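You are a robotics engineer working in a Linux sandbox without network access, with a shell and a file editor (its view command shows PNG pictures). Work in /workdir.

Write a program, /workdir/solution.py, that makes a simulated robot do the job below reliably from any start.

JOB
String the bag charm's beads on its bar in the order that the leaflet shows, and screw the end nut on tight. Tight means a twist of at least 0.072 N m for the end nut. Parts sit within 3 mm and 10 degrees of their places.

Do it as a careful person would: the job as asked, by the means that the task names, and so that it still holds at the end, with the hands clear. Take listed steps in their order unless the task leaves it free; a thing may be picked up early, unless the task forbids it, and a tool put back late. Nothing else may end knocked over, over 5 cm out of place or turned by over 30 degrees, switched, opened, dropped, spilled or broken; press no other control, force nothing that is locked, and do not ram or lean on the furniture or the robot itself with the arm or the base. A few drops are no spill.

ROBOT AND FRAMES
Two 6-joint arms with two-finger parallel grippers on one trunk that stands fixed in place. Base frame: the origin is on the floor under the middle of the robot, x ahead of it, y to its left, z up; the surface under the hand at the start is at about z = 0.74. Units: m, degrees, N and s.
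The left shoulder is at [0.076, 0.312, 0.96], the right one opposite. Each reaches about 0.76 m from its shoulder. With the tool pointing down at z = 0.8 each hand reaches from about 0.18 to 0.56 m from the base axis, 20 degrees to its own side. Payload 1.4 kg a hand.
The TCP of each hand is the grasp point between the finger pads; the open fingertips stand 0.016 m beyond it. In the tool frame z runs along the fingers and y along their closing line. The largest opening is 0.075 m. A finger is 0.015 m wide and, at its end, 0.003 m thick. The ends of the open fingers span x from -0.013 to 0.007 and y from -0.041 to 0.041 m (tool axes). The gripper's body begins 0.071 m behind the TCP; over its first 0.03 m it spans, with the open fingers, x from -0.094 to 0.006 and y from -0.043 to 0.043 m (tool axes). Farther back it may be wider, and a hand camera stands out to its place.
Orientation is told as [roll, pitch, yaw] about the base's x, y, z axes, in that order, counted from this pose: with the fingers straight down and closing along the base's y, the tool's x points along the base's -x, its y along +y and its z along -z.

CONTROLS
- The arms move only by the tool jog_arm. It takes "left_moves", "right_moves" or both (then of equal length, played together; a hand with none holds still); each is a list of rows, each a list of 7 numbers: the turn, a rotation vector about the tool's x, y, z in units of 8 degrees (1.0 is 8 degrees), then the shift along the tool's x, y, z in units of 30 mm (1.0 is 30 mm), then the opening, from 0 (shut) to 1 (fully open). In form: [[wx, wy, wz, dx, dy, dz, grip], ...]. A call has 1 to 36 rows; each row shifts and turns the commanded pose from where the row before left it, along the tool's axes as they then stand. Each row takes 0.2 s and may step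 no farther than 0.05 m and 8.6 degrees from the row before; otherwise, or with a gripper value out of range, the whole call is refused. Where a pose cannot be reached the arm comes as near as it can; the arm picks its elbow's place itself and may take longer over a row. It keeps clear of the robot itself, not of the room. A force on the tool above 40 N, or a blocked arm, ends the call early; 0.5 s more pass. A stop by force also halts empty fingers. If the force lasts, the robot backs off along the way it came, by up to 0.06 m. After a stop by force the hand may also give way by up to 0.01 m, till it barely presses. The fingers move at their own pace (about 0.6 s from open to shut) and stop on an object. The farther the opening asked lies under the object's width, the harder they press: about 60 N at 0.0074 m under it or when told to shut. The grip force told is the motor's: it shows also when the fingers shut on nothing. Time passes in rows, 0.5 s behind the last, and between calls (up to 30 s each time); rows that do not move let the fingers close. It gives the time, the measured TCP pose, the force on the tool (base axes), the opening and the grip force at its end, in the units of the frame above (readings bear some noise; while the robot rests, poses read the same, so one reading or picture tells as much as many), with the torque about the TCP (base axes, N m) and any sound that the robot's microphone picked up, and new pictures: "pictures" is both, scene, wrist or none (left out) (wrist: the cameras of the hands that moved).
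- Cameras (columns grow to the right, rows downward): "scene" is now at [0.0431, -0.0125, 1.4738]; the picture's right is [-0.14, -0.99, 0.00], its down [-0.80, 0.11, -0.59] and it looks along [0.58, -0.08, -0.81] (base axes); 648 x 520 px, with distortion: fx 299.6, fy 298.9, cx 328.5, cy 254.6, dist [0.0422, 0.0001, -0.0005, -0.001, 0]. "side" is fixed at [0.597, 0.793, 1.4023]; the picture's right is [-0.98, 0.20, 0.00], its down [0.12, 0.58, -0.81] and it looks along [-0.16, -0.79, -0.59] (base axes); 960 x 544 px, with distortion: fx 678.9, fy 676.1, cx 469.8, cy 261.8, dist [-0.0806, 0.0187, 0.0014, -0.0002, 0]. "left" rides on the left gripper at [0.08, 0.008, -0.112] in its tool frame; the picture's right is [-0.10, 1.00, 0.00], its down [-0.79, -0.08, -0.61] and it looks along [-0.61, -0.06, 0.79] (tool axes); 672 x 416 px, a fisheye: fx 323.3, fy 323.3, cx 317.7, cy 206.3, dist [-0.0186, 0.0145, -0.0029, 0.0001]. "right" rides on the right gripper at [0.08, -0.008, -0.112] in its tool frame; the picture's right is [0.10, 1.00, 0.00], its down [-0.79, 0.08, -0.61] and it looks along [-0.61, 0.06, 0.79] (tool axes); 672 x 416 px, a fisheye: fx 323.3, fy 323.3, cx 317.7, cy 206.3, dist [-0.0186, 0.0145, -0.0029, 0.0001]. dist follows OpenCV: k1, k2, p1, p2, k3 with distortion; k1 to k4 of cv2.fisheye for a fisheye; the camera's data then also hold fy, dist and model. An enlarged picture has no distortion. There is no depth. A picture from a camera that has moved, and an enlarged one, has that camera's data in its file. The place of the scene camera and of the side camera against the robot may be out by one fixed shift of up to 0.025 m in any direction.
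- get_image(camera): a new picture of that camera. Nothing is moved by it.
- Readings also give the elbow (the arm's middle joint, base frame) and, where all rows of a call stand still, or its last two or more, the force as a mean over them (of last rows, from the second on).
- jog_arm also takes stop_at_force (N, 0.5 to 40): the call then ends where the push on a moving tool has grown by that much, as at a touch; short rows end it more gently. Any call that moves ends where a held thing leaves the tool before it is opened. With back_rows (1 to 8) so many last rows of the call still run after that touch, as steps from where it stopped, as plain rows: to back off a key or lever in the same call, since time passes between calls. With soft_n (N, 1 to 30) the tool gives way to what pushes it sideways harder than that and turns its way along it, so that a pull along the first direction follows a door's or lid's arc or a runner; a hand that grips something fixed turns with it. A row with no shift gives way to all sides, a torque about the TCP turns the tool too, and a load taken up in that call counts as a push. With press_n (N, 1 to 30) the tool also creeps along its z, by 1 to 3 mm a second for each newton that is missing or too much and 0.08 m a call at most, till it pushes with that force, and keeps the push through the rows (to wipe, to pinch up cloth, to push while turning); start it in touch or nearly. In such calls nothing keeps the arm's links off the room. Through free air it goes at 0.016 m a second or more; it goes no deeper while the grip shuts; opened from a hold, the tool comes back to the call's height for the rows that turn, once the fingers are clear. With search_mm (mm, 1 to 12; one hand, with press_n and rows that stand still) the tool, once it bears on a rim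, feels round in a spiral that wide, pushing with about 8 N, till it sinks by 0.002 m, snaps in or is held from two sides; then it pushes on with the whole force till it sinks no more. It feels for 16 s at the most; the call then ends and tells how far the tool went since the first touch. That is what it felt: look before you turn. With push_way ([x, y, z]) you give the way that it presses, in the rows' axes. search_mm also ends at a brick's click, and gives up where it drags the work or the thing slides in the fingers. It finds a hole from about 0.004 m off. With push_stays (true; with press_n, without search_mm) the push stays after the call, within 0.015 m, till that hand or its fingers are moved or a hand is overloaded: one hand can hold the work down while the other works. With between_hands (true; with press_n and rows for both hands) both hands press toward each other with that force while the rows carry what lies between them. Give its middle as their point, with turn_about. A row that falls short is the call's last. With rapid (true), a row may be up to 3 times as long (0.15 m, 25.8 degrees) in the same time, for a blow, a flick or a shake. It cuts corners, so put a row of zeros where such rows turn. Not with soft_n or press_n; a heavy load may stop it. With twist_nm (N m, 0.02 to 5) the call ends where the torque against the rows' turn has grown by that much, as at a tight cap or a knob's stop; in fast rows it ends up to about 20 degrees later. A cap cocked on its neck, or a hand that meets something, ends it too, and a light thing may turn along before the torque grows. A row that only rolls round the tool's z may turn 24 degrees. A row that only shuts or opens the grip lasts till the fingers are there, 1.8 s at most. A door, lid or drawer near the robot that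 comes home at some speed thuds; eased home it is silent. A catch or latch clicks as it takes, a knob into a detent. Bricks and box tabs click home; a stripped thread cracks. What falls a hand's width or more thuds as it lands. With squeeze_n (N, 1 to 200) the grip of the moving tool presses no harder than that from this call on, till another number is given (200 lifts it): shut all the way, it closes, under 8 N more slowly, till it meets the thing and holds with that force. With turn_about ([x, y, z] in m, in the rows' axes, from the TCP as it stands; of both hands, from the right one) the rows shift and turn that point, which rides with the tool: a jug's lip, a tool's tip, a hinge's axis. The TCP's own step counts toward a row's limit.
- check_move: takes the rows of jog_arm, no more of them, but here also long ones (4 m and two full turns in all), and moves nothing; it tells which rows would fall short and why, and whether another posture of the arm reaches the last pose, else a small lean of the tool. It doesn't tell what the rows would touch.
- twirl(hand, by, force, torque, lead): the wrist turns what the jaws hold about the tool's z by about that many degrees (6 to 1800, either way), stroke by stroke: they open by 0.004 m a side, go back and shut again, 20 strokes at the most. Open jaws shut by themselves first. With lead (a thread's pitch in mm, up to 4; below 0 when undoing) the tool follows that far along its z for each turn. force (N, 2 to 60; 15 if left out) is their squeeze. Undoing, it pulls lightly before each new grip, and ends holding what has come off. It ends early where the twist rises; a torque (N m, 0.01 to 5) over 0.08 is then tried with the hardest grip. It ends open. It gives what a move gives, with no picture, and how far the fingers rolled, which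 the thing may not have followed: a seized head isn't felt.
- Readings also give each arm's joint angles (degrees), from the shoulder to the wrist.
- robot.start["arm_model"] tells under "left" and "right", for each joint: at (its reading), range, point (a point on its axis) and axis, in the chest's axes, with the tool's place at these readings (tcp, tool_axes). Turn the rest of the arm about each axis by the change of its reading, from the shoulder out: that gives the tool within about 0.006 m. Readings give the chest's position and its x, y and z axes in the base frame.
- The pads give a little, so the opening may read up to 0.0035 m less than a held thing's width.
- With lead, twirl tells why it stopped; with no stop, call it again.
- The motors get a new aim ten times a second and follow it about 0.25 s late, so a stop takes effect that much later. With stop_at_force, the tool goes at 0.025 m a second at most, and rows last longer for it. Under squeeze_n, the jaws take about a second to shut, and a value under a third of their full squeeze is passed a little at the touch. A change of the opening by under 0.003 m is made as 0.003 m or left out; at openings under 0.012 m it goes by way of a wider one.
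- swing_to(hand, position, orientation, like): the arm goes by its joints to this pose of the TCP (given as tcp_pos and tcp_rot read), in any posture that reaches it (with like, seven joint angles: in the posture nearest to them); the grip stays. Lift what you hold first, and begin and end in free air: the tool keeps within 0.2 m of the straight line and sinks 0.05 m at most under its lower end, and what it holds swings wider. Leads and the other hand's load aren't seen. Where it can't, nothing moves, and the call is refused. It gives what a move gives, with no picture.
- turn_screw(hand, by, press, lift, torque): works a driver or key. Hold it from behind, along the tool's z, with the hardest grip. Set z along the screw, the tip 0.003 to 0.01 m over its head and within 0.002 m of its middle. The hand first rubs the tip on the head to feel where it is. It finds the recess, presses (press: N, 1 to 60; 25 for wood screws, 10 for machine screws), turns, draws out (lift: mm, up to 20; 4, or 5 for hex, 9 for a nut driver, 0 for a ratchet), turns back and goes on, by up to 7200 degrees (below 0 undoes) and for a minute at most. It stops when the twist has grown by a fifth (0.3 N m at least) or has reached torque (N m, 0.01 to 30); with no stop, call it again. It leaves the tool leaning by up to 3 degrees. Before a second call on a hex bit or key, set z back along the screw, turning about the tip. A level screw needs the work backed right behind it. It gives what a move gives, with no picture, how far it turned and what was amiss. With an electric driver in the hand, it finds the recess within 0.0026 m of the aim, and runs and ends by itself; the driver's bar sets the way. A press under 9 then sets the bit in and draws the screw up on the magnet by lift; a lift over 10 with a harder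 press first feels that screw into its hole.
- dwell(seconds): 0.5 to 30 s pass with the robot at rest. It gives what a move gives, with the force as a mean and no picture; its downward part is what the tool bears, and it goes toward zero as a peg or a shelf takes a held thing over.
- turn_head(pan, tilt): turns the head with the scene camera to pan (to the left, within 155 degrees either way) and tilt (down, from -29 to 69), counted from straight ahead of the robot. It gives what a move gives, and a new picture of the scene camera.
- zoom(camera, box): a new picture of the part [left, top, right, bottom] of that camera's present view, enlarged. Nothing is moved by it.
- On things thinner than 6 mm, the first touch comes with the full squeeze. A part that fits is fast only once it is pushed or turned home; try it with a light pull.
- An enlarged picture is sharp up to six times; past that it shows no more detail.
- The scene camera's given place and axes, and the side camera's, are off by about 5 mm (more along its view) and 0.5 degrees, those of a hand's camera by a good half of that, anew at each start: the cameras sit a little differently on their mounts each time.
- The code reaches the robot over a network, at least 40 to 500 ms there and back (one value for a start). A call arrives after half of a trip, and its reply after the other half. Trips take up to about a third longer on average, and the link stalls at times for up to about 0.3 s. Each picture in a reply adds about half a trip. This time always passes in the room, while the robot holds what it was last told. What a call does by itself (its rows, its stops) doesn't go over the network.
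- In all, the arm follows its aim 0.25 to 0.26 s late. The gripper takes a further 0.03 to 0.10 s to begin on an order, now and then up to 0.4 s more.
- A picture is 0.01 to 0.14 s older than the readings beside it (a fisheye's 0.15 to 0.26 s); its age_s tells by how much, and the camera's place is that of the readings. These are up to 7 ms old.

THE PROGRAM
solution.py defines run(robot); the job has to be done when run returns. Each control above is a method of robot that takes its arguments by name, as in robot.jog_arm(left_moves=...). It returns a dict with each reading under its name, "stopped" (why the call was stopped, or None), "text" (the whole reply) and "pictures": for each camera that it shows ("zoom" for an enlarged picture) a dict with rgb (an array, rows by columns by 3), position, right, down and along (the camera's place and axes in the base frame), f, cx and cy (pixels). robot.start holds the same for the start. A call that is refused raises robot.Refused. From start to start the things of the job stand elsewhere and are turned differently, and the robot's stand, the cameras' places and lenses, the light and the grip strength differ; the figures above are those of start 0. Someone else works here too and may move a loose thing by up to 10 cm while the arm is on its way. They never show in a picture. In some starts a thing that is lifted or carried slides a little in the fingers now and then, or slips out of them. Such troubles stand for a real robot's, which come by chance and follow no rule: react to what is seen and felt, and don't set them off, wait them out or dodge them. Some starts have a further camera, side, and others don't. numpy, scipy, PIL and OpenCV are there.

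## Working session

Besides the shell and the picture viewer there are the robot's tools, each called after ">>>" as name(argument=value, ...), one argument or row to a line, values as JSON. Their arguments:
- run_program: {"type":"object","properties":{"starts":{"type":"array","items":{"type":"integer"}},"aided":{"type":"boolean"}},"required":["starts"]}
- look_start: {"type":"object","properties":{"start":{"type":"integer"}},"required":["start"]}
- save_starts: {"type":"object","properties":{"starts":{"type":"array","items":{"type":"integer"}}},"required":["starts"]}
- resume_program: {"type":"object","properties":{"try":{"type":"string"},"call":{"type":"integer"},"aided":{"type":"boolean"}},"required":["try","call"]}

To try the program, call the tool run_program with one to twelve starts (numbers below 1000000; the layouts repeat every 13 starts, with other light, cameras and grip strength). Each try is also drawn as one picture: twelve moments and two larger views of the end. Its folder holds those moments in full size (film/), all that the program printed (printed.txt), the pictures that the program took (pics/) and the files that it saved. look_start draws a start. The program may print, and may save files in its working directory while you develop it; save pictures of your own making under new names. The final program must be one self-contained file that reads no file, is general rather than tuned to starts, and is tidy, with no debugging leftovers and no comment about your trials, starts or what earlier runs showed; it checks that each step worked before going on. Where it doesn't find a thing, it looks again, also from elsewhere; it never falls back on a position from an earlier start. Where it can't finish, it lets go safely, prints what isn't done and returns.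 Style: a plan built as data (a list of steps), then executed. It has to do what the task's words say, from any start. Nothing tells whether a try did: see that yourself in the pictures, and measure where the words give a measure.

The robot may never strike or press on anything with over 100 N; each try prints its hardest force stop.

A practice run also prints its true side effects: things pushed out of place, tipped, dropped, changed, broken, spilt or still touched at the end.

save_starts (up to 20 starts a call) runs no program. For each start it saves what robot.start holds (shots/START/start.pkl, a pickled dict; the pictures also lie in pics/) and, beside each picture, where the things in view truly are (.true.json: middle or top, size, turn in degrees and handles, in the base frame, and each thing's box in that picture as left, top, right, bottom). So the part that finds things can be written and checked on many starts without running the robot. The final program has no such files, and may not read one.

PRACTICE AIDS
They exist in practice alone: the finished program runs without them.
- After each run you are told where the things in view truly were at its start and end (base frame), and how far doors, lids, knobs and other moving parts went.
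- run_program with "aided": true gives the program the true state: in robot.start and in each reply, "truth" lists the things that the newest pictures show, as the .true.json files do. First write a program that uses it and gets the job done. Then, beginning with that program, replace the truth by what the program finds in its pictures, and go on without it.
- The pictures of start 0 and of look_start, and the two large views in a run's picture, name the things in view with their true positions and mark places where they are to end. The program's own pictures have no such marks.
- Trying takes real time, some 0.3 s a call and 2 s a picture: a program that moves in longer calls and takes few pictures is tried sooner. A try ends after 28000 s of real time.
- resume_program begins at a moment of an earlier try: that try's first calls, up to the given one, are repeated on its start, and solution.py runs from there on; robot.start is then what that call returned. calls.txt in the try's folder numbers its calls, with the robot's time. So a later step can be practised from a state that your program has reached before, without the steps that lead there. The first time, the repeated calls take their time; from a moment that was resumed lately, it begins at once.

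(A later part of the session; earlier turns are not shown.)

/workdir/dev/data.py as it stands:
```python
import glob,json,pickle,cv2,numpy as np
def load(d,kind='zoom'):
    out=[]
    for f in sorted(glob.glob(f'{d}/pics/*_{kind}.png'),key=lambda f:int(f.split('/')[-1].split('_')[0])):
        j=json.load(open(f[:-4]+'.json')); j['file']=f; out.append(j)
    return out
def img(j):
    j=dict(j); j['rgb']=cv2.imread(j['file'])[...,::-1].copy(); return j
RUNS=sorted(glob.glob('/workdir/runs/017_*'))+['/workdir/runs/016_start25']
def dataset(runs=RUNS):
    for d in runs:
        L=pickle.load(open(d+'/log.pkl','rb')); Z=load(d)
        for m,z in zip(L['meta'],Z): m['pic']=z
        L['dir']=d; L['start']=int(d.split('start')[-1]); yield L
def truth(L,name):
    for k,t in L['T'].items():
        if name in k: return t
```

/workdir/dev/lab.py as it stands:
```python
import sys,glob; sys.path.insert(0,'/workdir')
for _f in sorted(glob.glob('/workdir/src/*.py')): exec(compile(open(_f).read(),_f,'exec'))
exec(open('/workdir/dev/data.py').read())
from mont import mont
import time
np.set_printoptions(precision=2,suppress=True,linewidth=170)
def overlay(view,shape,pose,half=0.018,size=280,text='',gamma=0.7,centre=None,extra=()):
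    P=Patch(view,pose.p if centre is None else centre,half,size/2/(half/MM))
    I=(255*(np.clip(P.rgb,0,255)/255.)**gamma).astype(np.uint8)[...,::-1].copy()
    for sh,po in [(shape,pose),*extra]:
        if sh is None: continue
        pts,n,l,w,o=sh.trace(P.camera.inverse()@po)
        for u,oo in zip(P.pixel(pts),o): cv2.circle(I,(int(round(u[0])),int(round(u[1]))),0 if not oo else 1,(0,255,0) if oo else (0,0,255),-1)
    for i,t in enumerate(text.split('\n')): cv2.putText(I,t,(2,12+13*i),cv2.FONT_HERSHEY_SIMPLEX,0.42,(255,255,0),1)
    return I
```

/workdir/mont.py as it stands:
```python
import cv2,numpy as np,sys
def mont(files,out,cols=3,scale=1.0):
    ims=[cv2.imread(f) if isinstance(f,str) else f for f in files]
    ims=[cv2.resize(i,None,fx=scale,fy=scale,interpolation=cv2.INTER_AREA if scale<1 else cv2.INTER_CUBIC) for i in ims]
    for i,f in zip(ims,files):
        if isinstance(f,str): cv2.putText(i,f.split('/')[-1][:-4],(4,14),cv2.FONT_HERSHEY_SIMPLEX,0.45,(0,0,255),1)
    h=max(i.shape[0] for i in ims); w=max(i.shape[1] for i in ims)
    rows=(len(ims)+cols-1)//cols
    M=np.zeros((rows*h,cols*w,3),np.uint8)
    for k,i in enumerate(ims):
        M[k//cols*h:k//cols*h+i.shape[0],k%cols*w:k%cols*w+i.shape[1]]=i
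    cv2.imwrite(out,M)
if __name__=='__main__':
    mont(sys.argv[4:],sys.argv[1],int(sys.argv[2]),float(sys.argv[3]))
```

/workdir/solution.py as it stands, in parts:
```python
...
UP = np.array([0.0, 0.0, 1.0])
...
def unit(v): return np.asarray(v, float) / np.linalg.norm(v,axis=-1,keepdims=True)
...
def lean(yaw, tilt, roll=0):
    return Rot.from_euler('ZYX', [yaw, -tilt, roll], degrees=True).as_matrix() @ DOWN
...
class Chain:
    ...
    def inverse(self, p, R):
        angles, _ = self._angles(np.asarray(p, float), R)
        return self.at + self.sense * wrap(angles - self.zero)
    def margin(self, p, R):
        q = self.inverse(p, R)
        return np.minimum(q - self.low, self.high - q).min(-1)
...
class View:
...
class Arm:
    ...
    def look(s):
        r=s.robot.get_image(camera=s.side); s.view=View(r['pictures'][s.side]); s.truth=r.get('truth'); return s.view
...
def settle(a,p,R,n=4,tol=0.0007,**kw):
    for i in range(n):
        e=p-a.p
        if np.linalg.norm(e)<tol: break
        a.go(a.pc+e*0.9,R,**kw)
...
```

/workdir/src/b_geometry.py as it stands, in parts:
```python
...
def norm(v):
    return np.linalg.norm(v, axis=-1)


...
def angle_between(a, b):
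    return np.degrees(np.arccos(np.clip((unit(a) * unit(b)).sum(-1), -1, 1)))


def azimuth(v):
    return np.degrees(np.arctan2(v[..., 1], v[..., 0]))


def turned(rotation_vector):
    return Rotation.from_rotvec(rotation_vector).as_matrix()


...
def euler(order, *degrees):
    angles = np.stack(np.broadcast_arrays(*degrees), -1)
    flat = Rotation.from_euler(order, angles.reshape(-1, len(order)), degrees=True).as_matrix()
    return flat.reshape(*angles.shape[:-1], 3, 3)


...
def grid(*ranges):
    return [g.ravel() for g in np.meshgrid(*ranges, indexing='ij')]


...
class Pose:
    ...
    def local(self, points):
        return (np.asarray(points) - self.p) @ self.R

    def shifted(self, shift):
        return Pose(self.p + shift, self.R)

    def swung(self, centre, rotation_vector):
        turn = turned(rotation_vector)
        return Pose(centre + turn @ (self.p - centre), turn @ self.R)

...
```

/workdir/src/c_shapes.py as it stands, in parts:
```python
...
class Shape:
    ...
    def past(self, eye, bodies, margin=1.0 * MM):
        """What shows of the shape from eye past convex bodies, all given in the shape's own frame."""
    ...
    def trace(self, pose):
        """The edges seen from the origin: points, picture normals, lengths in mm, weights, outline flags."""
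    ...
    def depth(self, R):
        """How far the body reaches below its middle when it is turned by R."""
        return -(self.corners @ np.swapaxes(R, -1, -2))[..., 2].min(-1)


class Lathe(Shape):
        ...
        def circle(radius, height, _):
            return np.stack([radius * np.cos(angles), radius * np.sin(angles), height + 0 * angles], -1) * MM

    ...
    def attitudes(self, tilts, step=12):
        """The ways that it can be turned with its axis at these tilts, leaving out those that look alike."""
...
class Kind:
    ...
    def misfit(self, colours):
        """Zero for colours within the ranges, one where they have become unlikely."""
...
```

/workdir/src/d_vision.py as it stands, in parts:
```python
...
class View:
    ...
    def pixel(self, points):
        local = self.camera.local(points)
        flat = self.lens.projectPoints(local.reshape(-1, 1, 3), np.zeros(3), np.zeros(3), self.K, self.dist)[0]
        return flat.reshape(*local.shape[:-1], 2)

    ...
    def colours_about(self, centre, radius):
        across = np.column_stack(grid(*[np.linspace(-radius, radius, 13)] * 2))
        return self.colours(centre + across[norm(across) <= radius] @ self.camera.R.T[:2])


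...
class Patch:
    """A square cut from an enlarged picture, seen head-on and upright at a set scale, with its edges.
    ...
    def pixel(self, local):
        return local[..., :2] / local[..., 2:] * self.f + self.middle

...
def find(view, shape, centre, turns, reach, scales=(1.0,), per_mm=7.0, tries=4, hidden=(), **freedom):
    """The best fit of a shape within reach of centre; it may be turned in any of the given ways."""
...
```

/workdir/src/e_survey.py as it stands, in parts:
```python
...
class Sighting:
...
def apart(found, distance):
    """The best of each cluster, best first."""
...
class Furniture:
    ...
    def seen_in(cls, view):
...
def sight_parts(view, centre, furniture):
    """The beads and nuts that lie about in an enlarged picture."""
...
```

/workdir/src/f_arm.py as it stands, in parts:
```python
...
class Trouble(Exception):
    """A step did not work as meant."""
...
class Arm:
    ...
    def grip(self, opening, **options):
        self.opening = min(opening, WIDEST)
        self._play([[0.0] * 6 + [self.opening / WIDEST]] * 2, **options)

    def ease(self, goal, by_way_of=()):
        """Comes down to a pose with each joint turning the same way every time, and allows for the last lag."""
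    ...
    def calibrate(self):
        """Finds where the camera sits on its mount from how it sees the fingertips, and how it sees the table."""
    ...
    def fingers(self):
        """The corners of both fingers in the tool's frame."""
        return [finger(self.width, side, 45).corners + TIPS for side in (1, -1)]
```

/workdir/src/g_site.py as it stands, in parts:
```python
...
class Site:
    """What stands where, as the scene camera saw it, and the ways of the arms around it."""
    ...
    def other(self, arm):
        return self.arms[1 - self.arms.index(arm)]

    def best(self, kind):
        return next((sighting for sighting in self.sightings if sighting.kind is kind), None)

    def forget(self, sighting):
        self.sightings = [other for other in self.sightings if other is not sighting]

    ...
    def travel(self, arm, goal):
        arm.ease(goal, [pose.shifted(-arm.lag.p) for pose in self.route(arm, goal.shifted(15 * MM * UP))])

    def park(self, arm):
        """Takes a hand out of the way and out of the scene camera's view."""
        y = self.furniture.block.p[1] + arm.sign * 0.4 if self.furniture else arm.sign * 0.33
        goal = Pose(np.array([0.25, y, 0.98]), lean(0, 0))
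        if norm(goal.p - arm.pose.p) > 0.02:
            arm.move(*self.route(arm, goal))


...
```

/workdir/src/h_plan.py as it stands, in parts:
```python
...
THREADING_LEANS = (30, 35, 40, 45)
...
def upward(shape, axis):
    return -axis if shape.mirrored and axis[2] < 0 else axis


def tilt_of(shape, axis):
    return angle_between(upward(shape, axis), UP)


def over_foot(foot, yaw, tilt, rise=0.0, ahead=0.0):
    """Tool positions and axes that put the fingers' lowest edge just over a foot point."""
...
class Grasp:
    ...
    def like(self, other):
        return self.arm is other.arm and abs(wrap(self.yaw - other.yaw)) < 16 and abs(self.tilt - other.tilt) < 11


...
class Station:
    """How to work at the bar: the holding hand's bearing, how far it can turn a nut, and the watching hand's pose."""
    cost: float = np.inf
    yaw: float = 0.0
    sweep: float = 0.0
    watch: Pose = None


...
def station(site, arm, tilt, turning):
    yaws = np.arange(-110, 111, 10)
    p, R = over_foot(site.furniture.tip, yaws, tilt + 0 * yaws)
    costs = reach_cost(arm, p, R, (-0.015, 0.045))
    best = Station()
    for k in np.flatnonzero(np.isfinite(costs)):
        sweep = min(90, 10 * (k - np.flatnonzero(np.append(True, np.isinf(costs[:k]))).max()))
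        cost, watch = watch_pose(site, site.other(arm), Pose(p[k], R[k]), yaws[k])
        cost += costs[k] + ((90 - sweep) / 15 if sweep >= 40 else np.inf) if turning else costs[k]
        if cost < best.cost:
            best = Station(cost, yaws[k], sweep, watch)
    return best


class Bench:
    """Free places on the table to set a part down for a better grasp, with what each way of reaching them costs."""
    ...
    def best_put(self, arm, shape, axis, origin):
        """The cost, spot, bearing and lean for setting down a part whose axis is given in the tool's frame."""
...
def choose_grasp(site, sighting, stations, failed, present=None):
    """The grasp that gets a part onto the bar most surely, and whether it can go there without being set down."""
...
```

```bash
cd /workdir && cat > src/i_handling.py <<'E'


# ---------------------------------------------------------------------------------------- handling a part

SQUEEZE = 20.0


class Lost(Trouble):
    """A part is not where it was thought to be."""


def looks_right(arm, view, kind, pose):
    """Whether the colour at a pose suits the kind, and suits no other kind of the same shape better."""
    colours = view.colours_about(pose.p, 0.7 * kind.shape.radius) / arm.grey
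    tints = colours * np.mean(kind.brightness) / np.median(colours.max(1))
    rivals = [other.misfit(colours) for other in BEADS if other.shape is kind.shape and other is not kind]
    return kind.misfit(tints) < 1.3 and kind.misfit(colours) < min(rivals, default=np.inf)


def recognise(arm, kind, centre, reach):
    """The pose of a part that lies somewhere about centre, as the hand's camera sees it."""
    shape, view, others = kind.shape, arm.look(centre, reach + 0.022), []
    for _ in range(3):
        fit = find(view, shape, centre, shape.attitudes(shape.rests), reach, (0.94, 1, 1.06), hidden=others, tries=6)
        if fit.outline < 0.7 or fit.score < 25:
            tilts = range(0, 91 if shape.mirrored else 121, 15)
            loose = find(view, shape, fit.pose.p, shape.attitudes(tilts, 15), 8 * MM, (0.97, 1.03), hidden=others, tries=6)
            fit = loose if loose.score > fit.score + 3 else fit
        right = looks_right(arm, view, kind, fit.pose)
        show('rec', view, shape, fit, right)  #DEV
        if right and fit.score > 9:
            return fit.pose
        others.append(fit.pose.place(shape.corners))
    raise Lost(f'the {kind.name} is not where it was seen')


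def nudges(shape, pose, about, spread):
    """A pose's axes, and the same tipped about a direction and spun about its own axis."""
    spins = euler('Z', np.arange(0, 360 / shape.sides, 12) if shape.sides else [0])
    return [turned(about * np.radians(tip)) @ pose.R @ spin for tip in range(-spread, spread + 1, 12) for spin in spins]


def follow(arm, kind, pose):
    """Looks again at a part that was seen a moment ago."""
    view = arm.look(pose.p, 0.028)
    fit = find(view, kind.shape, pose.p, nudges(kind.shape, pose, UP, 0), 8 * MM, (0.97, 1, 1.03), tilt=10)
    show('fol', view, kind.shape, fit, (fit.pose.p - pose.p) / MM)  #DEV
    if fit.score < 7 or not looks_right(arm, view, kind, fit.pose):
        return recognise(arm, kind, pose.p, 0.015)
    return fit.pose


def check_hold(arm, view=None):
    """Finds how the part lies between the fingers now, and gives its pose."""
    shape, part = arm.kind.shape, arm.pose @ arm.hold
    if arm.width < 5 * MM:
        raise Lost(f'the {arm.kind.name} is not in the hand')
    view = view or arm.look(part.p, 0.028)
    fit = find(view, shape, part.p, nudges(shape, part, arm.pose.R[:, 1], 12), 7 * MM, (0.98, 1.02), tilt=12)
    if fit.outline < 0.55:
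        tilts = range(0, 91 if shape.mirrored else 181, 15)
        loose = find(view, shape, part.p, shape.attitudes(tilts, 15), 10 * MM, (0.96, 1, 1.04), tries=6)
        fit = loose if loose.score > fit.score + 5 else fit
    show('hold', view, shape, fit, arm.pose.local(fit.pose.p) / MM, upward(shape, fit.pose.axis), arm.width / MM)  #DEV
    if fit.score > 5:
        arm.hold = arm.pose.inverse() @ fit.pose
    return arm.pose @ arm.hold


def pick(grasp, kind, part):
    """From above a part, goes down around it by eye, grips it and lifts it."""
    arm, shape = grasp.arm, kind.shape
    above = UP * (2 * shape.depth(part.R) + 3 * MM)
    for _ in range(4):
        arm.ease(grasp.pose(shape, part).shifted(above))
        part = follow(arm, kind, part)
        if norm((grasp.pose(shape, part).p - arm.pose.p)[:2]) < 2.5 * MM:
            break
    arm.shift(grasp.pose(shape, part).p + 2.5 * MM * UP - arm.pose.p)
    part = follow(arm, kind, part)
    goal = grasp.pose(shape, part).p
    log('  miss', (goal - arm.pose.p) / MM)  #DEV
    arm.settle(goal, 1.2 * MM)
    log('  left', (goal - arm.pose.p) / MM)  #DEV
    if norm(goal - arm.pose.p) > 4.5 * MM:
        raise Trouble(f'the fingers could not get down around the {kind.name}')
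    arm.grip(0, squeeze_n=SQUEEZE)
    if not 6 * MM < arm.width < 2 * shape.extent:
        raise Trouble(f'the fingers missed the {kind.name}')
    arm.kind, arm.hold = kind, arm.pose.inverse() @ part
    arm.shift(0.03 * UP)
    check_hold(arm)


def lower_to_touch(arm, most, step=3 * MM):
    """Lowers the hand by steps till it stays behind its aim; tells whether it did."""
    lags = [arm.pose.p[2] - arm.aim.p[2]]
    for _ in range(int(most / step) + 1):
        arm.shift(-step * UP, step / 2)
        lags.append(arm.pose.p[2] - arm.aim.p[2])
        if len(lags) > 2 and lags[-1] - lags[-3] > 1.2 * step and lags[-1] - lags[-2] > 0.6 * step:
            log('  touch', np.diff(lags) / MM)  #DEV
            return True
    log('  no touch', np.diff(lags) / MM)  #DEV
    return False


def let_go(arm):
    arm.grip(arm.width + 0.016)
    arm.kind = arm.hold = None
    arm.shift(0.035 * UP, 7 * MM)


def set_down(site, arm, stations):
    """Puts the held part on a free spot of the table, standing if the hand can turn that far; gives its sighting."""
    kind = arm.kind
    cost, *put = Bench(site, None, stations).best_put(arm, kind.shape, arm.hold.axis, arm.pose.p)
    if not np.isfinite(cost):
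        raise Trouble(f'there is no place to put the {kind.name}')
    spot, yaw, tilt = put
    log('  put', spot, yaw, tilt)  #DEV
    R = lean(yaw, tilt)
    part = Pose(spot + kind.shape.depth(R @ arm.hold.R) * UP, R @ arm.hold.R)
    site.travel(arm, (part @ arm.hold.inverse()).shifted(0.02 * UP))
    if not lower_to_touch(arm, 0.042):
        raise Trouble('the hand did not feel the table')
    let_go(arm)
    tell(kind)  #DEV
    return Sighting(kind, part, 100.0)
E
cat > src/j_bar.py <<'E'


# ------------------------------------------------------------------------------------------- at the bar

PITCH = 0.7 * MM


def find_tip(view, guess, reach, hidden=()):
    turns = euler('XY', *grid([-4, 0, 4], [-4, 0, 4])) if reach > 0.01 else [guess.R]
    scales = (0.9, 1, 1.1) if reach > 0.01 else (1,)
    fit = find(view, BAR, guess.p, turns, reach, scales, 11, hidden=hidden, depth=4 * MM, tilt=3)
    show('bar', view, BAR, fit, (fit.pose.p - guess.p) / MM)  #DEV
    if fit.score < 9:
        raise Trouble("the hand's camera does not show the bar's tip")
    return fit.pose


def mouth(shape, part):
    return part.p + shape.bottom * upward(shape, part.axis)


class Threading:
    """One hand holds a part over the bar and the other watches from the side; each has its own idea of the tip."""
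    HOVER, GAP = 0.028, 5 * MM

    def __init__(self, site, holder, place):
        self.site, self.holder, self.watcher, self.place = site, holder, site.other(holder), place
        self.shape = holder.kind.shape
        self.tips = {}
        self.offset = self.tilt = None

    def hover(self, yaw):
        """Brings the part upright over the tip with the hand at this bearing, and finds the tip from there."""
        holder, shape = self.holder, self.shape
        axis = upward(shape, holder.pose.R @ holder.hold.axis) @ holder.pose.R
        R = min(lean(yaw, THREADING_LEANS), key=lambda R: angle_between(R @ axis, UP) + 99 * (R[2, 0] == 2))
        R = lean(yaw, self.place.tilt)
        tip = self.tips.get(holder, Pose(self.site.furniture.tip, np.eye(3)))
        self.site.travel(holder, Pose(tip.p + (self.HOVER - shape.bottom) * UP - R @ holder.hold.p, R))
        view = holder.look(tip.p + 0.008 * UP, 0.05)
        part = check_hold(holder, view)
        self.tips[holder] = find_tip(view, tip, 0.026, [part.place(shape.corners)])
        self.offset = mouth(shape, part) - self.tips[holder].p
        return self.tips[holder].p

    def bring_watcher(self):
        self.site.travel(self.watcher, self.place.watch)
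        tip = Pose(self.site.furniture.tip, np.eye(3))
        self.tips[self.watcher] = find_tip(self.watcher.look(tip.p, 0.055), tip, 0.034)

    def gauge(self, tip_shows=True):
        """Measures where the part's lower mouth stands from the tip, and how its axis tilts from the bar's."""
        holder, watcher, shape = self.holder, self.watcher, self.shape
        part = holder.pose @ holder.hold
        half = 0.026 + max(0.0, part.p[2] - self.tips[holder].p[2]) / 2
        own = holder.look((part.p + self.tips[holder].p) / 2, half)
        part = check_hold(holder, own)
        if tip_shows:
            self.tips[holder] = find_tip(own, self.tips[holder], 7 * MM, [part.place(shape.corners)])
        beside = part.shifted(self.tips[watcher].p - self.tips[holder].p)
        side = watcher.look((beside.p + self.tips[watcher].p) / 2, half)
        showing = shape.past(beside.local(side.camera.p), [holder.hold.local(corners) for corners in holder.fingers()])
        turns = [turned(side.camera.axis * np.radians(roll)) @ beside.R for roll in (-7, 0, 7)]
        fit = find(side, showing, beside.p, turns, 9 * MM, depth=2 * MM, tilt=6)
        show('side', side, showing, fit, (fit.pose.p - beside.p) / MM)  #DEV
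        if fit.score < 4:
            raise Trouble(f'the {watcher.side} camera does not show the {holder.kind.name}')
        if tip_shows:
            self.tips[watcher] = find_tip(side, self.tips[watcher], 3 * MM, [fit.pose.place(shape.corners)])
        planes, offsets, tilts = [], [], []
        for view, seen, tip in (own, part, self.tips[holder]), (side, fit.pose, self.tips[watcher]):
            plumb = turned(np.cross(tip.axis, UP))
            ray = plumb @ unit(mouth(shape, seen) - view.camera.p)
            planes.append(np.eye(3) - np.outer(ray, ray))
            offsets.append(planes[-1] @ plumb @ (view.camera.p - tip.p))
            tilts.append(planes[-1] @ (plumb @ upward(shape, seen.axis) - UP))
        self.offset = np.linalg.solve(sum(planes), sum(offsets))
        self.tilt = np.cross(UP, np.linalg.solve(sum(planes), sum(tilts)))
        log('  gauge', self.offset / MM, np.degrees(self.tilt[:2]), truly(holder.kind))  #DEV

    def align(self):
        """Eases the part over the tip till its mouth is in line with the bar, a little above it."""
        holder = self.holder
        for turn in range(10):
            self.gauge()
            aside, tilt = norm(self.offset[:2]), np.degrees(norm(self.tilt))
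            if tilt > 22:
                raise Askew(f'the {holder.kind.name} lies askew in the hand')
            if aside < (0.55 + 0.07 * turn) * MM and 1.5 * MM < self.offset[2] < 9 * MM and tilt < 4 + turn:
                return
            goal = holder.pose.shifted((self.GAP * UP - self.offset) * (1.0 if aside > 1.2 * MM else 0.8))
            if tilt > 3 and turn < 6:
                goal = goal.swung(mouth(self.shape, goal @ holder.hold), -0.8 * self.tilt)
            if holder.chain.margin(goal.p, goal.R) < 1:
                raise Askew(f'the hand cannot hold the {holder.kind.name} upright over the bar')
            holder.ease(goal)
        raise Trouble(f'the {holder.kind.name} would not settle over the bar')

    def lower(self, depth):
        """Lowers the part till the tip is depth inside it; tells whether it went."""
        for goal in sorted({min(depth, 4 * MM), depth}):
            self.holder.shift(-(self.offset[2] + goal) * UP, 1.2 * MM)
            self.gauge(tip_shows=False)
            if self.offset[2] > -0.35 * goal or norm(self.offset[:2]) > 5 * MM:
                return False
        return self.offset[2] < -0.6 * depth

    def put_on(self, depth):
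        for _ in range(4):
            self.align()
            if self.lower(depth):
                return
            self.holder.shift((self.GAP + 6 * MM - self.offset[2]) * UP, 2 * MM)
        raise Trouble(f'the {self.holder.kind.name} does not go over the tip')


class Askew(Trouble):
    """The held part has to be set down and taken anew."""


def string_bead(site, holder, place):
    threading = Threading(site, holder, place)
    threading.hover(place.yaw)
    threading.bring_watcher()
    threading.put_on(min(1.6 * holder.kind.shape.top, 11 * MM))
    let_go(holder)
E
python - <<'E'
s=open('/workdir/src/j_bar.py').read()
s=s.replace('''        axis = upward(shape, holder.pose.R @ holder.hold.axis) @ holder.pose.R
        R = min(lean(yaw, THREADING_LEANS), key=lambda R: angle_between(R @ axis, UP) + 99 * (R[2, 0] == 2))
''','')
open('/workdir/src/j_bar.py','w').write(s)
s=open('/workdir/src/h_plan.py').read()
s=s.replace('''    yaw: float = 0.0
    sweep''','''    yaw: float = 0.0
    tilt: float = 0.0
    sweep''').replace("Station(cost, yaws[k], sweep, watch)","Station(cost, yaws[k], tilt, sweep, watch)")
open('/workdir/src/h_plan.py','w').write(s)
E
cat > src/k_job.py <<'E'


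# ---------------------------------------------------------------------------------------------- the job

class Job:
    ATTEMPTS = 8

    def __init__(self, robot):
        self.robot = robot
        self.arms = [Arm(robot, 'left'), Arm(robot, 'right')]
        self.site = Site(self.arms)
        self.whole = None
        self.stations = {}
        self.strung = []

    def turn_head(self, pan, tilt):
        self.whole = self.robot.turn_head(pan=pan, tilt=tilt)['pictures']['scene']

    def zoom(self, centre, width):
        """An enlarged picture from the scene camera, about width across at centre."""
        whole = View(self.whole)
        size = np.array(whole.rgb.shape[1::-1]) - 1
        half = np.minimum(size / size[0] * whole.K[0, 0] * width / 2 / norm(centre - whole.camera.p), size / 2)
        middle = np.clip(whole.pixel(centre - self.site.offset), half, size - half)
        reply = self.robot.zoom(camera='scene', box=[int(v) for v in (*middle - half, *middle + half)])
        keep(reply)  #DEV
        view = View(reply['pictures']['zoom'])
        view.camera = view.camera.shifted(self.site.offset)
        return view

    def clear_hands(self):
        for arm in self.arms:
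            self.site.park(arm)

    def find_furniture(self):
        for pan, tilt, width in (5, 55, 1.0), (0, 48, 1.15), (15, 52, 1.0), (-12, 52, 1.0):
            self.turn_head(pan, tilt)
            furniture = Furniture.seen_in(self.zoom(np.array([0.6, 0.05 + (pan - 5) / 100, 0.79]), width))
            if furniture:
                self.site.furniture = furniture
                return
        raise Trouble('the block with the bar and the leaflet were not found')

    def register(self):
        """Shifts what the scene camera saw to where the nearer hand sees the bar."""
        site = self.site
        tip = site.furniture.tip
        arm = min(self.arms, key=lambda arm: norm(arm.chain.base - tip))
        yaw = azimuth(tip - arm.chain.base)
        site.travel(arm, Pose(*over_foot(tip + 0.035 * UP, yaw, 45, ahead=-0.04)))
        shift = (find_tip(arm.look(tip, 0.065), Pose(tip, np.eye(3)), 0.045).p - tip) * [1, 1, 0]
        site.offset = site.offset + shift
        for pose in site.furniture.leaflet, site.furniture.block, *site.furniture.boards:
            pose.p = pose.p + shift
        site.park(arm)

    def survey(self):
        """Looks over the whole table for the loose parts."""
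        self.clear_hands()
        furniture, found = self.site.furniture, []
        for x, y in zip(*grid([0.02, -0.2], [-0.375, -0.125, 0.125, 0.375])):
            centre = np.array([furniture.block.p[0] + x, furniture.block.p[1] + y, BOARD_TOP])
            found += sight_parts(self.zoom(centre, 0.3), centre, furniture)
        self.site.sightings = [one for one in apart(found, 0.012) if one.kind not in self.strung]
        log('survey', ' '.join(f'{s.kind.name[:3]}{s.score:.0f}' for s in self.site.sightings))  #DEV

    def get_ready(self):
        self.clear_hands()
        self.find_furniture()
        self.clear_hands()
        for arm in self.arms:
            arm.calibrate()
        self.register()
        self.survey()
        self.stations = {turning: {(arm, tilt): station(self.site, arm, tilt, turning)
                                   for arm in self.arms for tilt in THREADING_LEANS} for turning in (False, True)}

    def take(self, kind, failed):
        """Picks a part up; gives the arm and its station, or no station if the part has to be set down again."""
        site, stations = self.site, self.stations[kind is END_NUT]
        sighting = site.best(kind)
        if sighting is None:
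            raise Lost(f'the {kind.name} was not found')
        grasp = part = None
        for turn in range(4):
            chosen, to_bar = choose_grasp(site, sighting, stations, failed, grasp)
            settled, grasp = grasp and (chosen.like(grasp) or turn == 3 and chosen.arm is grasp.arm), chosen
            log(' grasp', grasp.arm.side, grasp.yaw, grasp.tilt, grasp.rise / MM, grasp.ahead / MM, grasp.cost, to_bar)  #DEV
            grasp.arm.opening = grasp.opening
            if settled:
                break
            site.park(site.other(grasp.arm))
            site.travel(grasp.arm, grasp.pose(kind.shape, sighting.pose).shifted(0.055 * UP))
            part = recognise(grasp.arm, kind, sighting.pose.p, 0.03)
            log(' seen', (part.p - sighting.pose.p) / MM, tilt_of(kind.shape, part.axis), truly(kind))  #DEV
            sighting.pose = Pose(sighting.pose.p, part.R)
        failed.append(grasp)
        pick(grasp, kind, part)
        failed.pop()
        site.forget(sighting)
        return grasp.arm, stations[grasp.arm, grasp.tilt] if to_bar else None

    def fit(self, kind, mount):
        """Takes a part, setting it down between grasps as needed, and has it mounted on the bar."""
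        failed = []
        for _ in range(self.ATTEMPTS):
            try:
                arm, place = self.take(kind, failed)
                if place:
                    mount(self.site, arm, place)
                    self.clear_hands()
                    tell(kind)  #DEV
                    return
                self.site.sightings.insert(0, set_down(self.site, arm, self.stations[kind is END_NUT]))
            except Trouble as trouble:
                print(f'Trying again: {trouble}.')
                self.empty_hands()
                self.survey()
        raise Trouble(f'the {kind.name} could not be put on the bar')

    def empty_hands(self):
        for arm in self.arms:
            if arm.kind and arm.width > 5 * MM:
                arm.shift(0.02 * UP)
                self.site.park(self.site.other(arm))
                set_down(self.site, arm, self.stations[arm.kind is END_NUT])
            elif arm.pose.p[2] < 0.93:
                let_go(arm)
            arm.kind = arm.hold = None

    def string(self, kind):
        self.fit(kind, string_bead)
        self.strung.append(kind)


def run(robot):
    job = Job(robot)
    job.get_ready()
    for name in ORDER:
        log('=====', name)
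        job.string(next(kind for kind in BEADS if kind.name.startswith(name)))
E
cat > dev/prelude.py <<'E'
import pickle as _pk
np.set_printoptions(precision=1, suppress=True, linewidth=200)
_T = {}; _IM = []; _LOG = open('log.txt', 'w')
def _f(a): return f'{a:.2f}'.rstrip('0').rstrip('.') if isinstance(a, (float, np.floating)) else str(a)
def log(*a): print(*map(_f, a), file=_LOG, flush=True)
def keep(reply):
    for t in reply.get('truth') or []: _T[t['name']] = t
def truly(kind):
    t = _T.get(kind.name)
    return t and f"T{(np.array(t['centre']) * 1e3).round().astype(int).tolist()}|{t['tilt']:.0f}"
def tell(kind):
    if _T: keep(_ROBOT.get_image(camera='scene')); log('  now', truly(kind))
def show(tag, view, shape, fit, *more):
    log(f'   {len(_IM)} {tag} {fit.score:.0f}/{fit.outline:.2f}', *more)
    size = 200; half = 0.013 if shape is BAR else 0.02
    P = Patch(view, fit.pose.p - (0.005 * UP if shape is BAR else 0), half, size / 2 / (half / MM))
    I = (255 * (np.clip(P.rgb, 0, 255) / 255.) ** 0.7).astype(np.uint8)[..., ::-1].copy()
    pts, n, l, w, o = shape.trace(P.camera.inverse() @ fit.pose)
    for u, oo in zip(P.pixel(pts), o): cv2.circle(I, (int(round(u[0])), int(round(u[1]))), 0, (0, 255, 0) if oo else (0, 0, 255), -1)
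    cv2.putText(I, f'{len(_IM)} {tag} {fit.score:.0f}/{fit.outline:.2f}', (2, 12), cv2.FONT_HERSHEY_SIMPLEX, 0.42, (255, 255, 0), 1)
    _IM.append(cv2.imencode('.jpg', I, [cv2.IMWRITE_JPEG_QUALITY, 92])[1].tobytes())
_run = run
def run(robot):
    global _ROBOT
    _ROBOT = robot; keep(robot.start)
    try: _run(robot)
    except Exception:
        import traceback; print(traceback.format_exc()[-900:]); log(traceback.format_exc()[-1500:])
    finally: _pk.dump(_IM, open('ims.pkl', 'wb'))
E
cat > build.py <<'E'
import glob,sys,re
src=''.join(open(f).read() for f in sorted(glob.glob('/workdir/src/*.py')))
if sys.argv[1:2]==['final']:
    src=''.join(l for l in src.splitlines(True) if '#DEV' not in l)
else:
    src+='\n'+open('/workdir/dev/prelude.py').read()+'\n'+'\n'.join(sys.argv[1:])+'\n'
compile(src,'solution.py','exec'); open('/workdir/solution.py','w').write(src); print(len(src.splitlines()),'lines')
E
cat > ims.py <<'E'
import sys,glob,pickle,cv2,numpy as np
from mont import mont
def rundir(s): return sorted(glob.glob(f'/workdir/runs/*_start{s}'))[-1]
if __name__=='__main__':
    out=[]
    for arg in sys.argv[1:]:
        s,sel=arg.split('@'); IM=pickle.load(open(rundir(s)+'/ims.pkl','rb'))
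        for part in sel.split(','):
            idx=range(len(IM))[slice(*[int(x) if x else None for x in part.split(':')])] if ':' in part else [int(part)]
            out+=[cv2.imdecode(np.frombuffer(IM[i],np.uint8),1) for i in idx]
    mont(out,'/tmp/m1.png',8,1)
E
sed -i 's/^for _f in sorted/def log(*a): pass\nkeep=show=tell=truly=log\nfor _f in sorted/' dev/lab.py
python build.py "ORDER=['gold','teal']"
```

```text
1533 lines
```

>>> run_program(
  starts=[0],
  aided=true,
)

```text
start 0: the program ran to its end; ended at 153 s after 97 calls; force stops 0; side effects: none; picture: runs/018_start0/film.png
truly, at the start (base frame, m): gold spacer bead middle [0.56, 0.209, 0.757], turned -131.0 degrees; teal round bead middle [0.568, -0.191, 0.76], turned 21.0 degrees; white hexagon bead middle [0.528, -0.19, 0.759], turned -69.0 degrees; pink melon bead middle [0.551, 0.113, 0.762], turned 86.0 degrees; yellow cube bead middle [0.581, 0.294, 0.748], turned 105.0 degrees; purple round bead middle [0.484, 0.22, 0.76], turned 172.0 degrees; black spacer bead middle [0.471, -0.129, 0.745], turned -89.0 degrees; end nut middle [0.482, -0.178, 0.76], turned -145.0 degrees
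truly, at the end (base frame, m): gold spacer bead middle [0.55, 0.006, 0.781], turned -140.0 degrees; teal round bead middle [0.55, 0.005, 0.794], turned 59.0 degrees; white hexagon bead middle [0.521, -0.191, 0.759], turned -71.0 degrees; pink melon bead middle [0.551, 0.113, 0.762], turned 86.0 degrees; yellow cube bead middle [0.581, 0.294, 0.748], turned 105.0 degrees; purple round bead middle [0.484, 0.22, 0.76], turned 172.0 degrees; black spacer bead middle [0.468, -0.129, 0.745], turned -88.0 degrees; end nut middle [0.476, -0.177, 0.76], turned -147.0 degrees; bead board middle [0.534, -0.167, 0.749], turned -93.0 degrees; bead board middle [0.54, 0.175, 0.749], turned -90.0 degrees; green hexagon bead middle [0.512, 0.125, 0.759], turned -90.0 degrees
```

```bash
cd /workdir && wc -l src/*; cat runs/018_start0/printed.txt; cat runs/018_start0/log.txt; python ims.py 0@0:40
```

```text
   13 src/a_head.py
  133 src/b_geometry.py
  171 src/c_shapes.py
  198 src/d_vision.py
  145 src/e_survey.py
  121 src/f_arm.py
  137 src/g_site.py
  189 src/h_plan.py
  129 src/i_handling.py
  124 src/j_bar.py
  141 src/k_job.py
 1501 total
left mount [ 0.8 -0.8 -0.5] 0.85
right mount [ 1.3 -3.3  3.2] 0.84
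   0 bar 28/0.81 [20.   1.  -1.7]
survey gol45 yel39 bla38 gre36 pin33 whi33 pur27 red21 tea20 end15 bla10
===== gold
 grasp left -12 40 0 0 0.31 True
   1 rec 58/0.85 True
 seen [-6.3  5.7 -1.8] 0.28 T[560, 209, 757]|0
 grasp left -12 40 0 0 -1.07 True
   2 fol 51/0.84 [ 0.3  0.  -0.4]
   3 fol 52/0.82 [-0.1 -0.5  0.2]
  miss [ 1.2 -0.1 -0.7]
  left [ 0.9 -0.6 -0.1]
   4 hold 43/0.67 [ 4.   0.  13.3] [ 0. -0.  1.] 14.3
   5 hold 40/0.60 [ 4.1  0.  13.3] [ 0. -0.  1.] 14.3
   6 bar 29/0.79 [-0.6 -1.9 -1.8]
   7 bar 15/0.54 [ 5.  22.6 -9.4]
   8 hold 39/0.61 [ 3.9  0.1 13.2] [ 0. -0.  1.] 14.3
   9 bar 30/0.81 [-1.8  1.2  1.4]
   10 side 11/0.64 [ 3.  -1.2  0.6]
   11 bar 11/0.44 [ 1.5  4.3 -1.3]
  gauge [ 2.9 -0.5 20.7] [-0.6 -0. ] T[552, 4, 913]|2
   12 hold 37/0.58 [ 3.7  0.  12.8] [ 0. -0.  1.] 14.3
   13 bar 31/0.82 [-1.   0.4  0.5]
   14 side 8/0.63 [ 3.2 -0.   1.2]
   15 bar 13/0.46 [ 0.6  1.6 -0.6]
  gauge [ 0.8 -0.1 10.7] [4. 6.] T[551, 4, 903]|1
   16 hold 38/0.60 [ 4.  -0.1 13.5] [-0.1  0.1  1. ] 14.3
   17 bar 27/0.73 [ 0.8 -0.6 -0.4]
   18 side 11/0.63 [ 2.8 -1.8  0.7]
   19 bar 12/0.46 [-0.  -0.2  0. ]
  gauge [ 0.2 -0.2  8.1] [-4.2 -6.2] T[549, 5, 901]|5
   20 hold 36/0.57 [ 4.3  0.4 13.3] [ 0. -0.  1.] 14.3
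   21 bar 26/0.76 [-0.6  0.6  0.3]
   22 side 10/0.59 [ 2.7 -1.4  0.2]
   23 bar 10/0.42 [-0.5 -0.9  0.4]
  gauge [ 0.6 -0.7  3. ] [-1.2 -1.9] T[550, 4, 897]|1
   24 hold 35/0.56 [ 4.   0.3 13.3] [ 0. -0.  1.] 14.3
   25 bar 31/0.81 [ 0.2  0.1 -0.3]
   26 side 11/0.65 [ 2.9 -1.1  0.4]
   27 bar 11/0.45 [-0.1 -0.3  0.1]
  gauge [0.1 0.1 6.3] [0.4 0.6] T[550, 5, 900]|1
   28 hold 37/0.58 [ 4.2 -0.2 13.8] [ 0. -0.  1.] 14.3
   29 side 11/0.57 [ 3.7 -0.3 -0.9]
  gauge [-0.   0.2 -4.6] [1.1 2.3] T[550, 6, 889]|1
   30 hold 40/0.64 [ 4.   0.2 13.5] [ 0. -0.  1.] 14.3
   31 side 12/0.67 [ 3.1 -1.8 -0.8]
  gauge [ 0.3 -0.1 -7.6] [-0.3  0.1] T[550, 6, 886]|1
  now T[550, 6, 781]|0
===== teal
 grasp right 12 40 0 0 0.03 True
   32 rec 40/0.63 True
 seen [ 2.2 -2.1 -6. ] 2.5 T[568, -191, 760]|0
 grasp right 12 40 0 0 -1.47 True
   33 fol 37/0.64 [-0.6  1.2  1.9]
   34 fol 29/0.49 [-0.1  0.9  0.2]
  miss [-1.1  1.8 -3.3]
  left [-2.7 -0.7 -1.7]
   35 hold 32/0.54 [5.9 0.3 8.4] [0.  0.1 1. ] 17.8
   36 hold 36/0.61 [5.9 0.4 7.8] [0.  0.1 1. ] 17.8
   37 bar 26/0.77 [ 0.5  2.  -1.7]
   38 bar 27/0.74 [-4.9  4.5 -3.7]
   39 hold 36/0.62 [5.8 0.4 7.8] [0.  0.1 1. ] 17.8
   40 bar 20/0.72 [-3.1 -1.4 -2.3]
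   41 side 16/0.79 [ 0.8  0.1 -4.5]
   42 bar 26/0.72 [-0.2  0.8  0.3]
  gauge [ 1.3 -2.1 24.2] [-1.8  3.7] T[551, 3, 920]|3
   43 hold 37/0.63 [6.5 0.6 8. ] [-0.  0.  1.] 17.8
   44 bar 31/0.81 [-0.6  1.   3.9]
   45 side 16/0.79 [0.2 0.5 0.2]
   46 bar 27/0.71 [-0.1  0.1  0. ]
  gauge [-0.2 -1.2  9.3] [ 0.9 -2.1] T[549, 4, 907]|1
   47 hold 35/0.59 [6.7 0.7 8. ] [-0.  0.  1.] 17.8
   48 bar 31/0.80 [ 0.5  0.1 -0.4]
   49 side 16/0.79 [ 0.7 -1.  -0.8]
   50 bar 27/0.70 [-0.1  0.3  0.1]
  gauge [0.5 0.2 5. ] [ 0.5 -0.5] T[550, 5, 902]|1
   51 hold 33/0.56 [6.2 0.6 8.1] [-0.  0.  1.] 17.8
   52 side 13/0.76 [0.3 0.7 0. ]
  gauge [ 0.6  0.4 -1.9] [-1.5  4. ] T[551, 5, 895]|1
   53 hold 34/0.57 [6.  0.3 7.6] [-0.  0.  1.] 17.8
   54 side 10/0.74 [ 0.3 -0.1 -0.2]
  gauge [  1.5   1.  -11.3] [ 0.8 -1.6] T[551, 5, 886]|1
  now T[550, 5, 794]|0
```

View /tmp/m1.png

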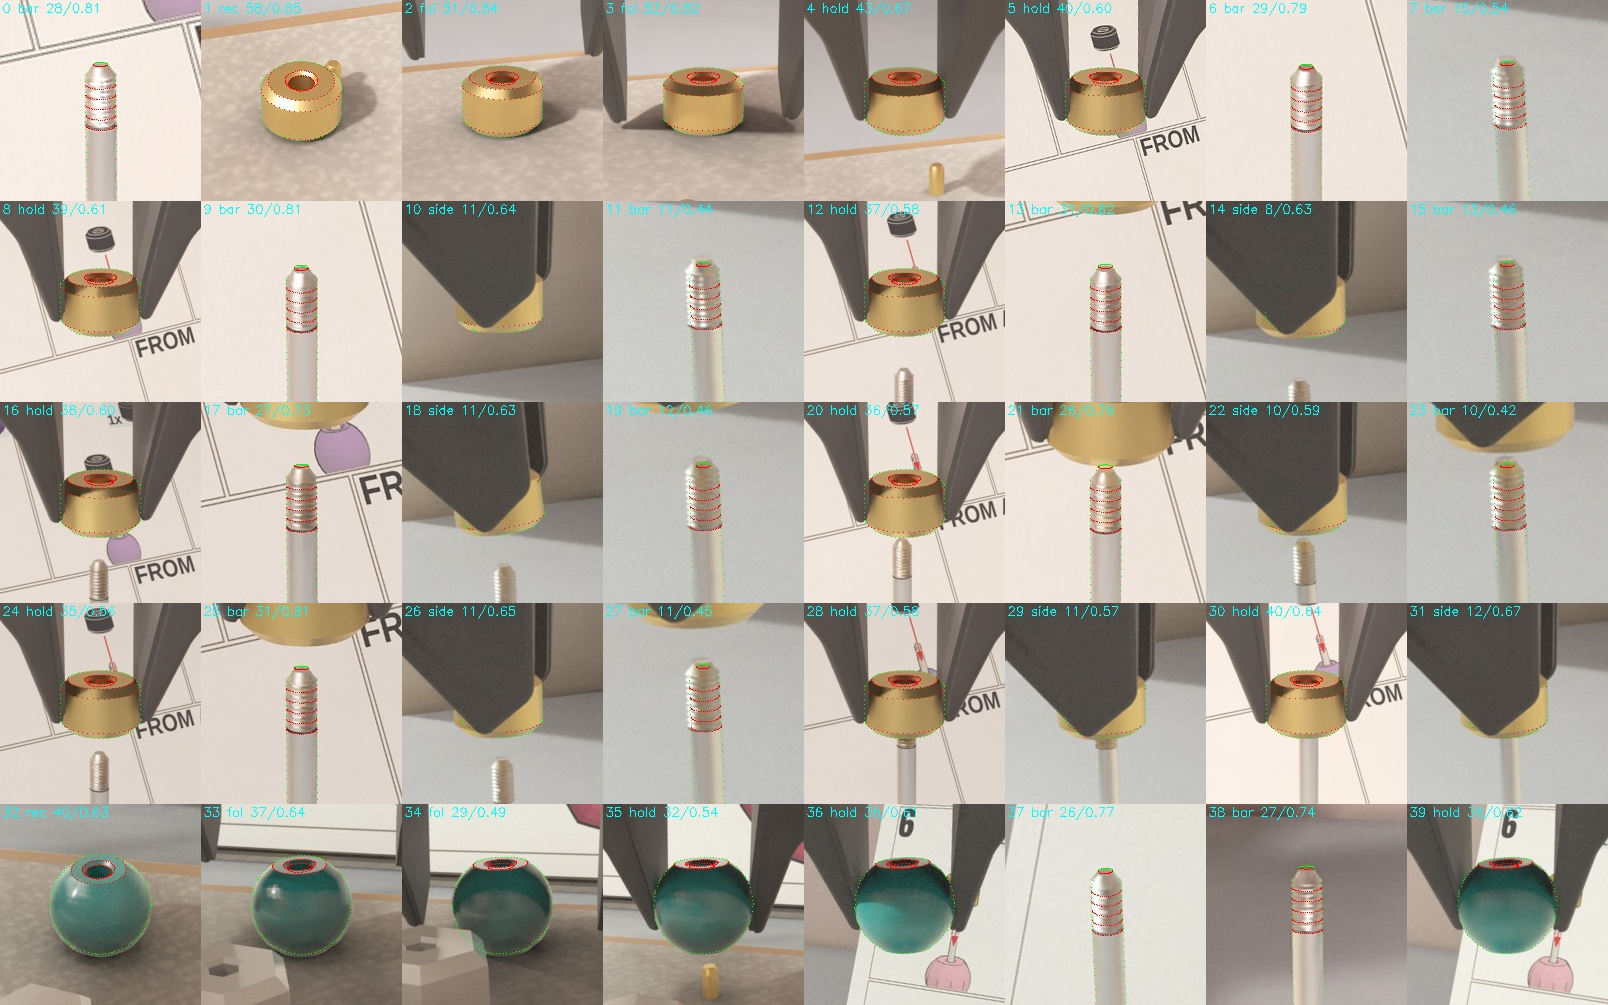

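```bash
cd /workdir && sed -n 58,75p runs/018_start0/calls.txt | cut -c1-260; ls runs/018_start0/pics | sed -n 25,45p | tr '\n' ' '
```

```text
58 87.1 s jog_arm
59 91.3 s jog_arm
60 95.4 s jog_arm
61 95.6 s get_image
62 100.6 s jog_arm
63 100.7 s zoom
64 103.5 s jog_arm
65 103.6 s zoom
66 105.4 s jog_arm
67 105.6 s zoom
68 106.8 s jog_arm
69 107.8 s jog_arm
70 108.9 s jog_arm
71 109.9 s jog_arm
72 112.2 s jog_arm
73 114.6 s jog_arm
74 114.8 s zoom
75 119.5 s jog_arm
020_zoom.json 020_zoom.png 022_zoom.json 022_zoom.png 023_zoom.json 023_zoom.png 024_zoom.json 024_zoom.png 025_zoom.json 025_zoom.png 028_zoom.json 028_zoom.png 030_zoom.json 030_zoom.png 032_zoom.json 032_zoom.png 039_zoom.json 039_zoom.png 041_zoom.json 041_zoom.png 044_zoom.json 
```

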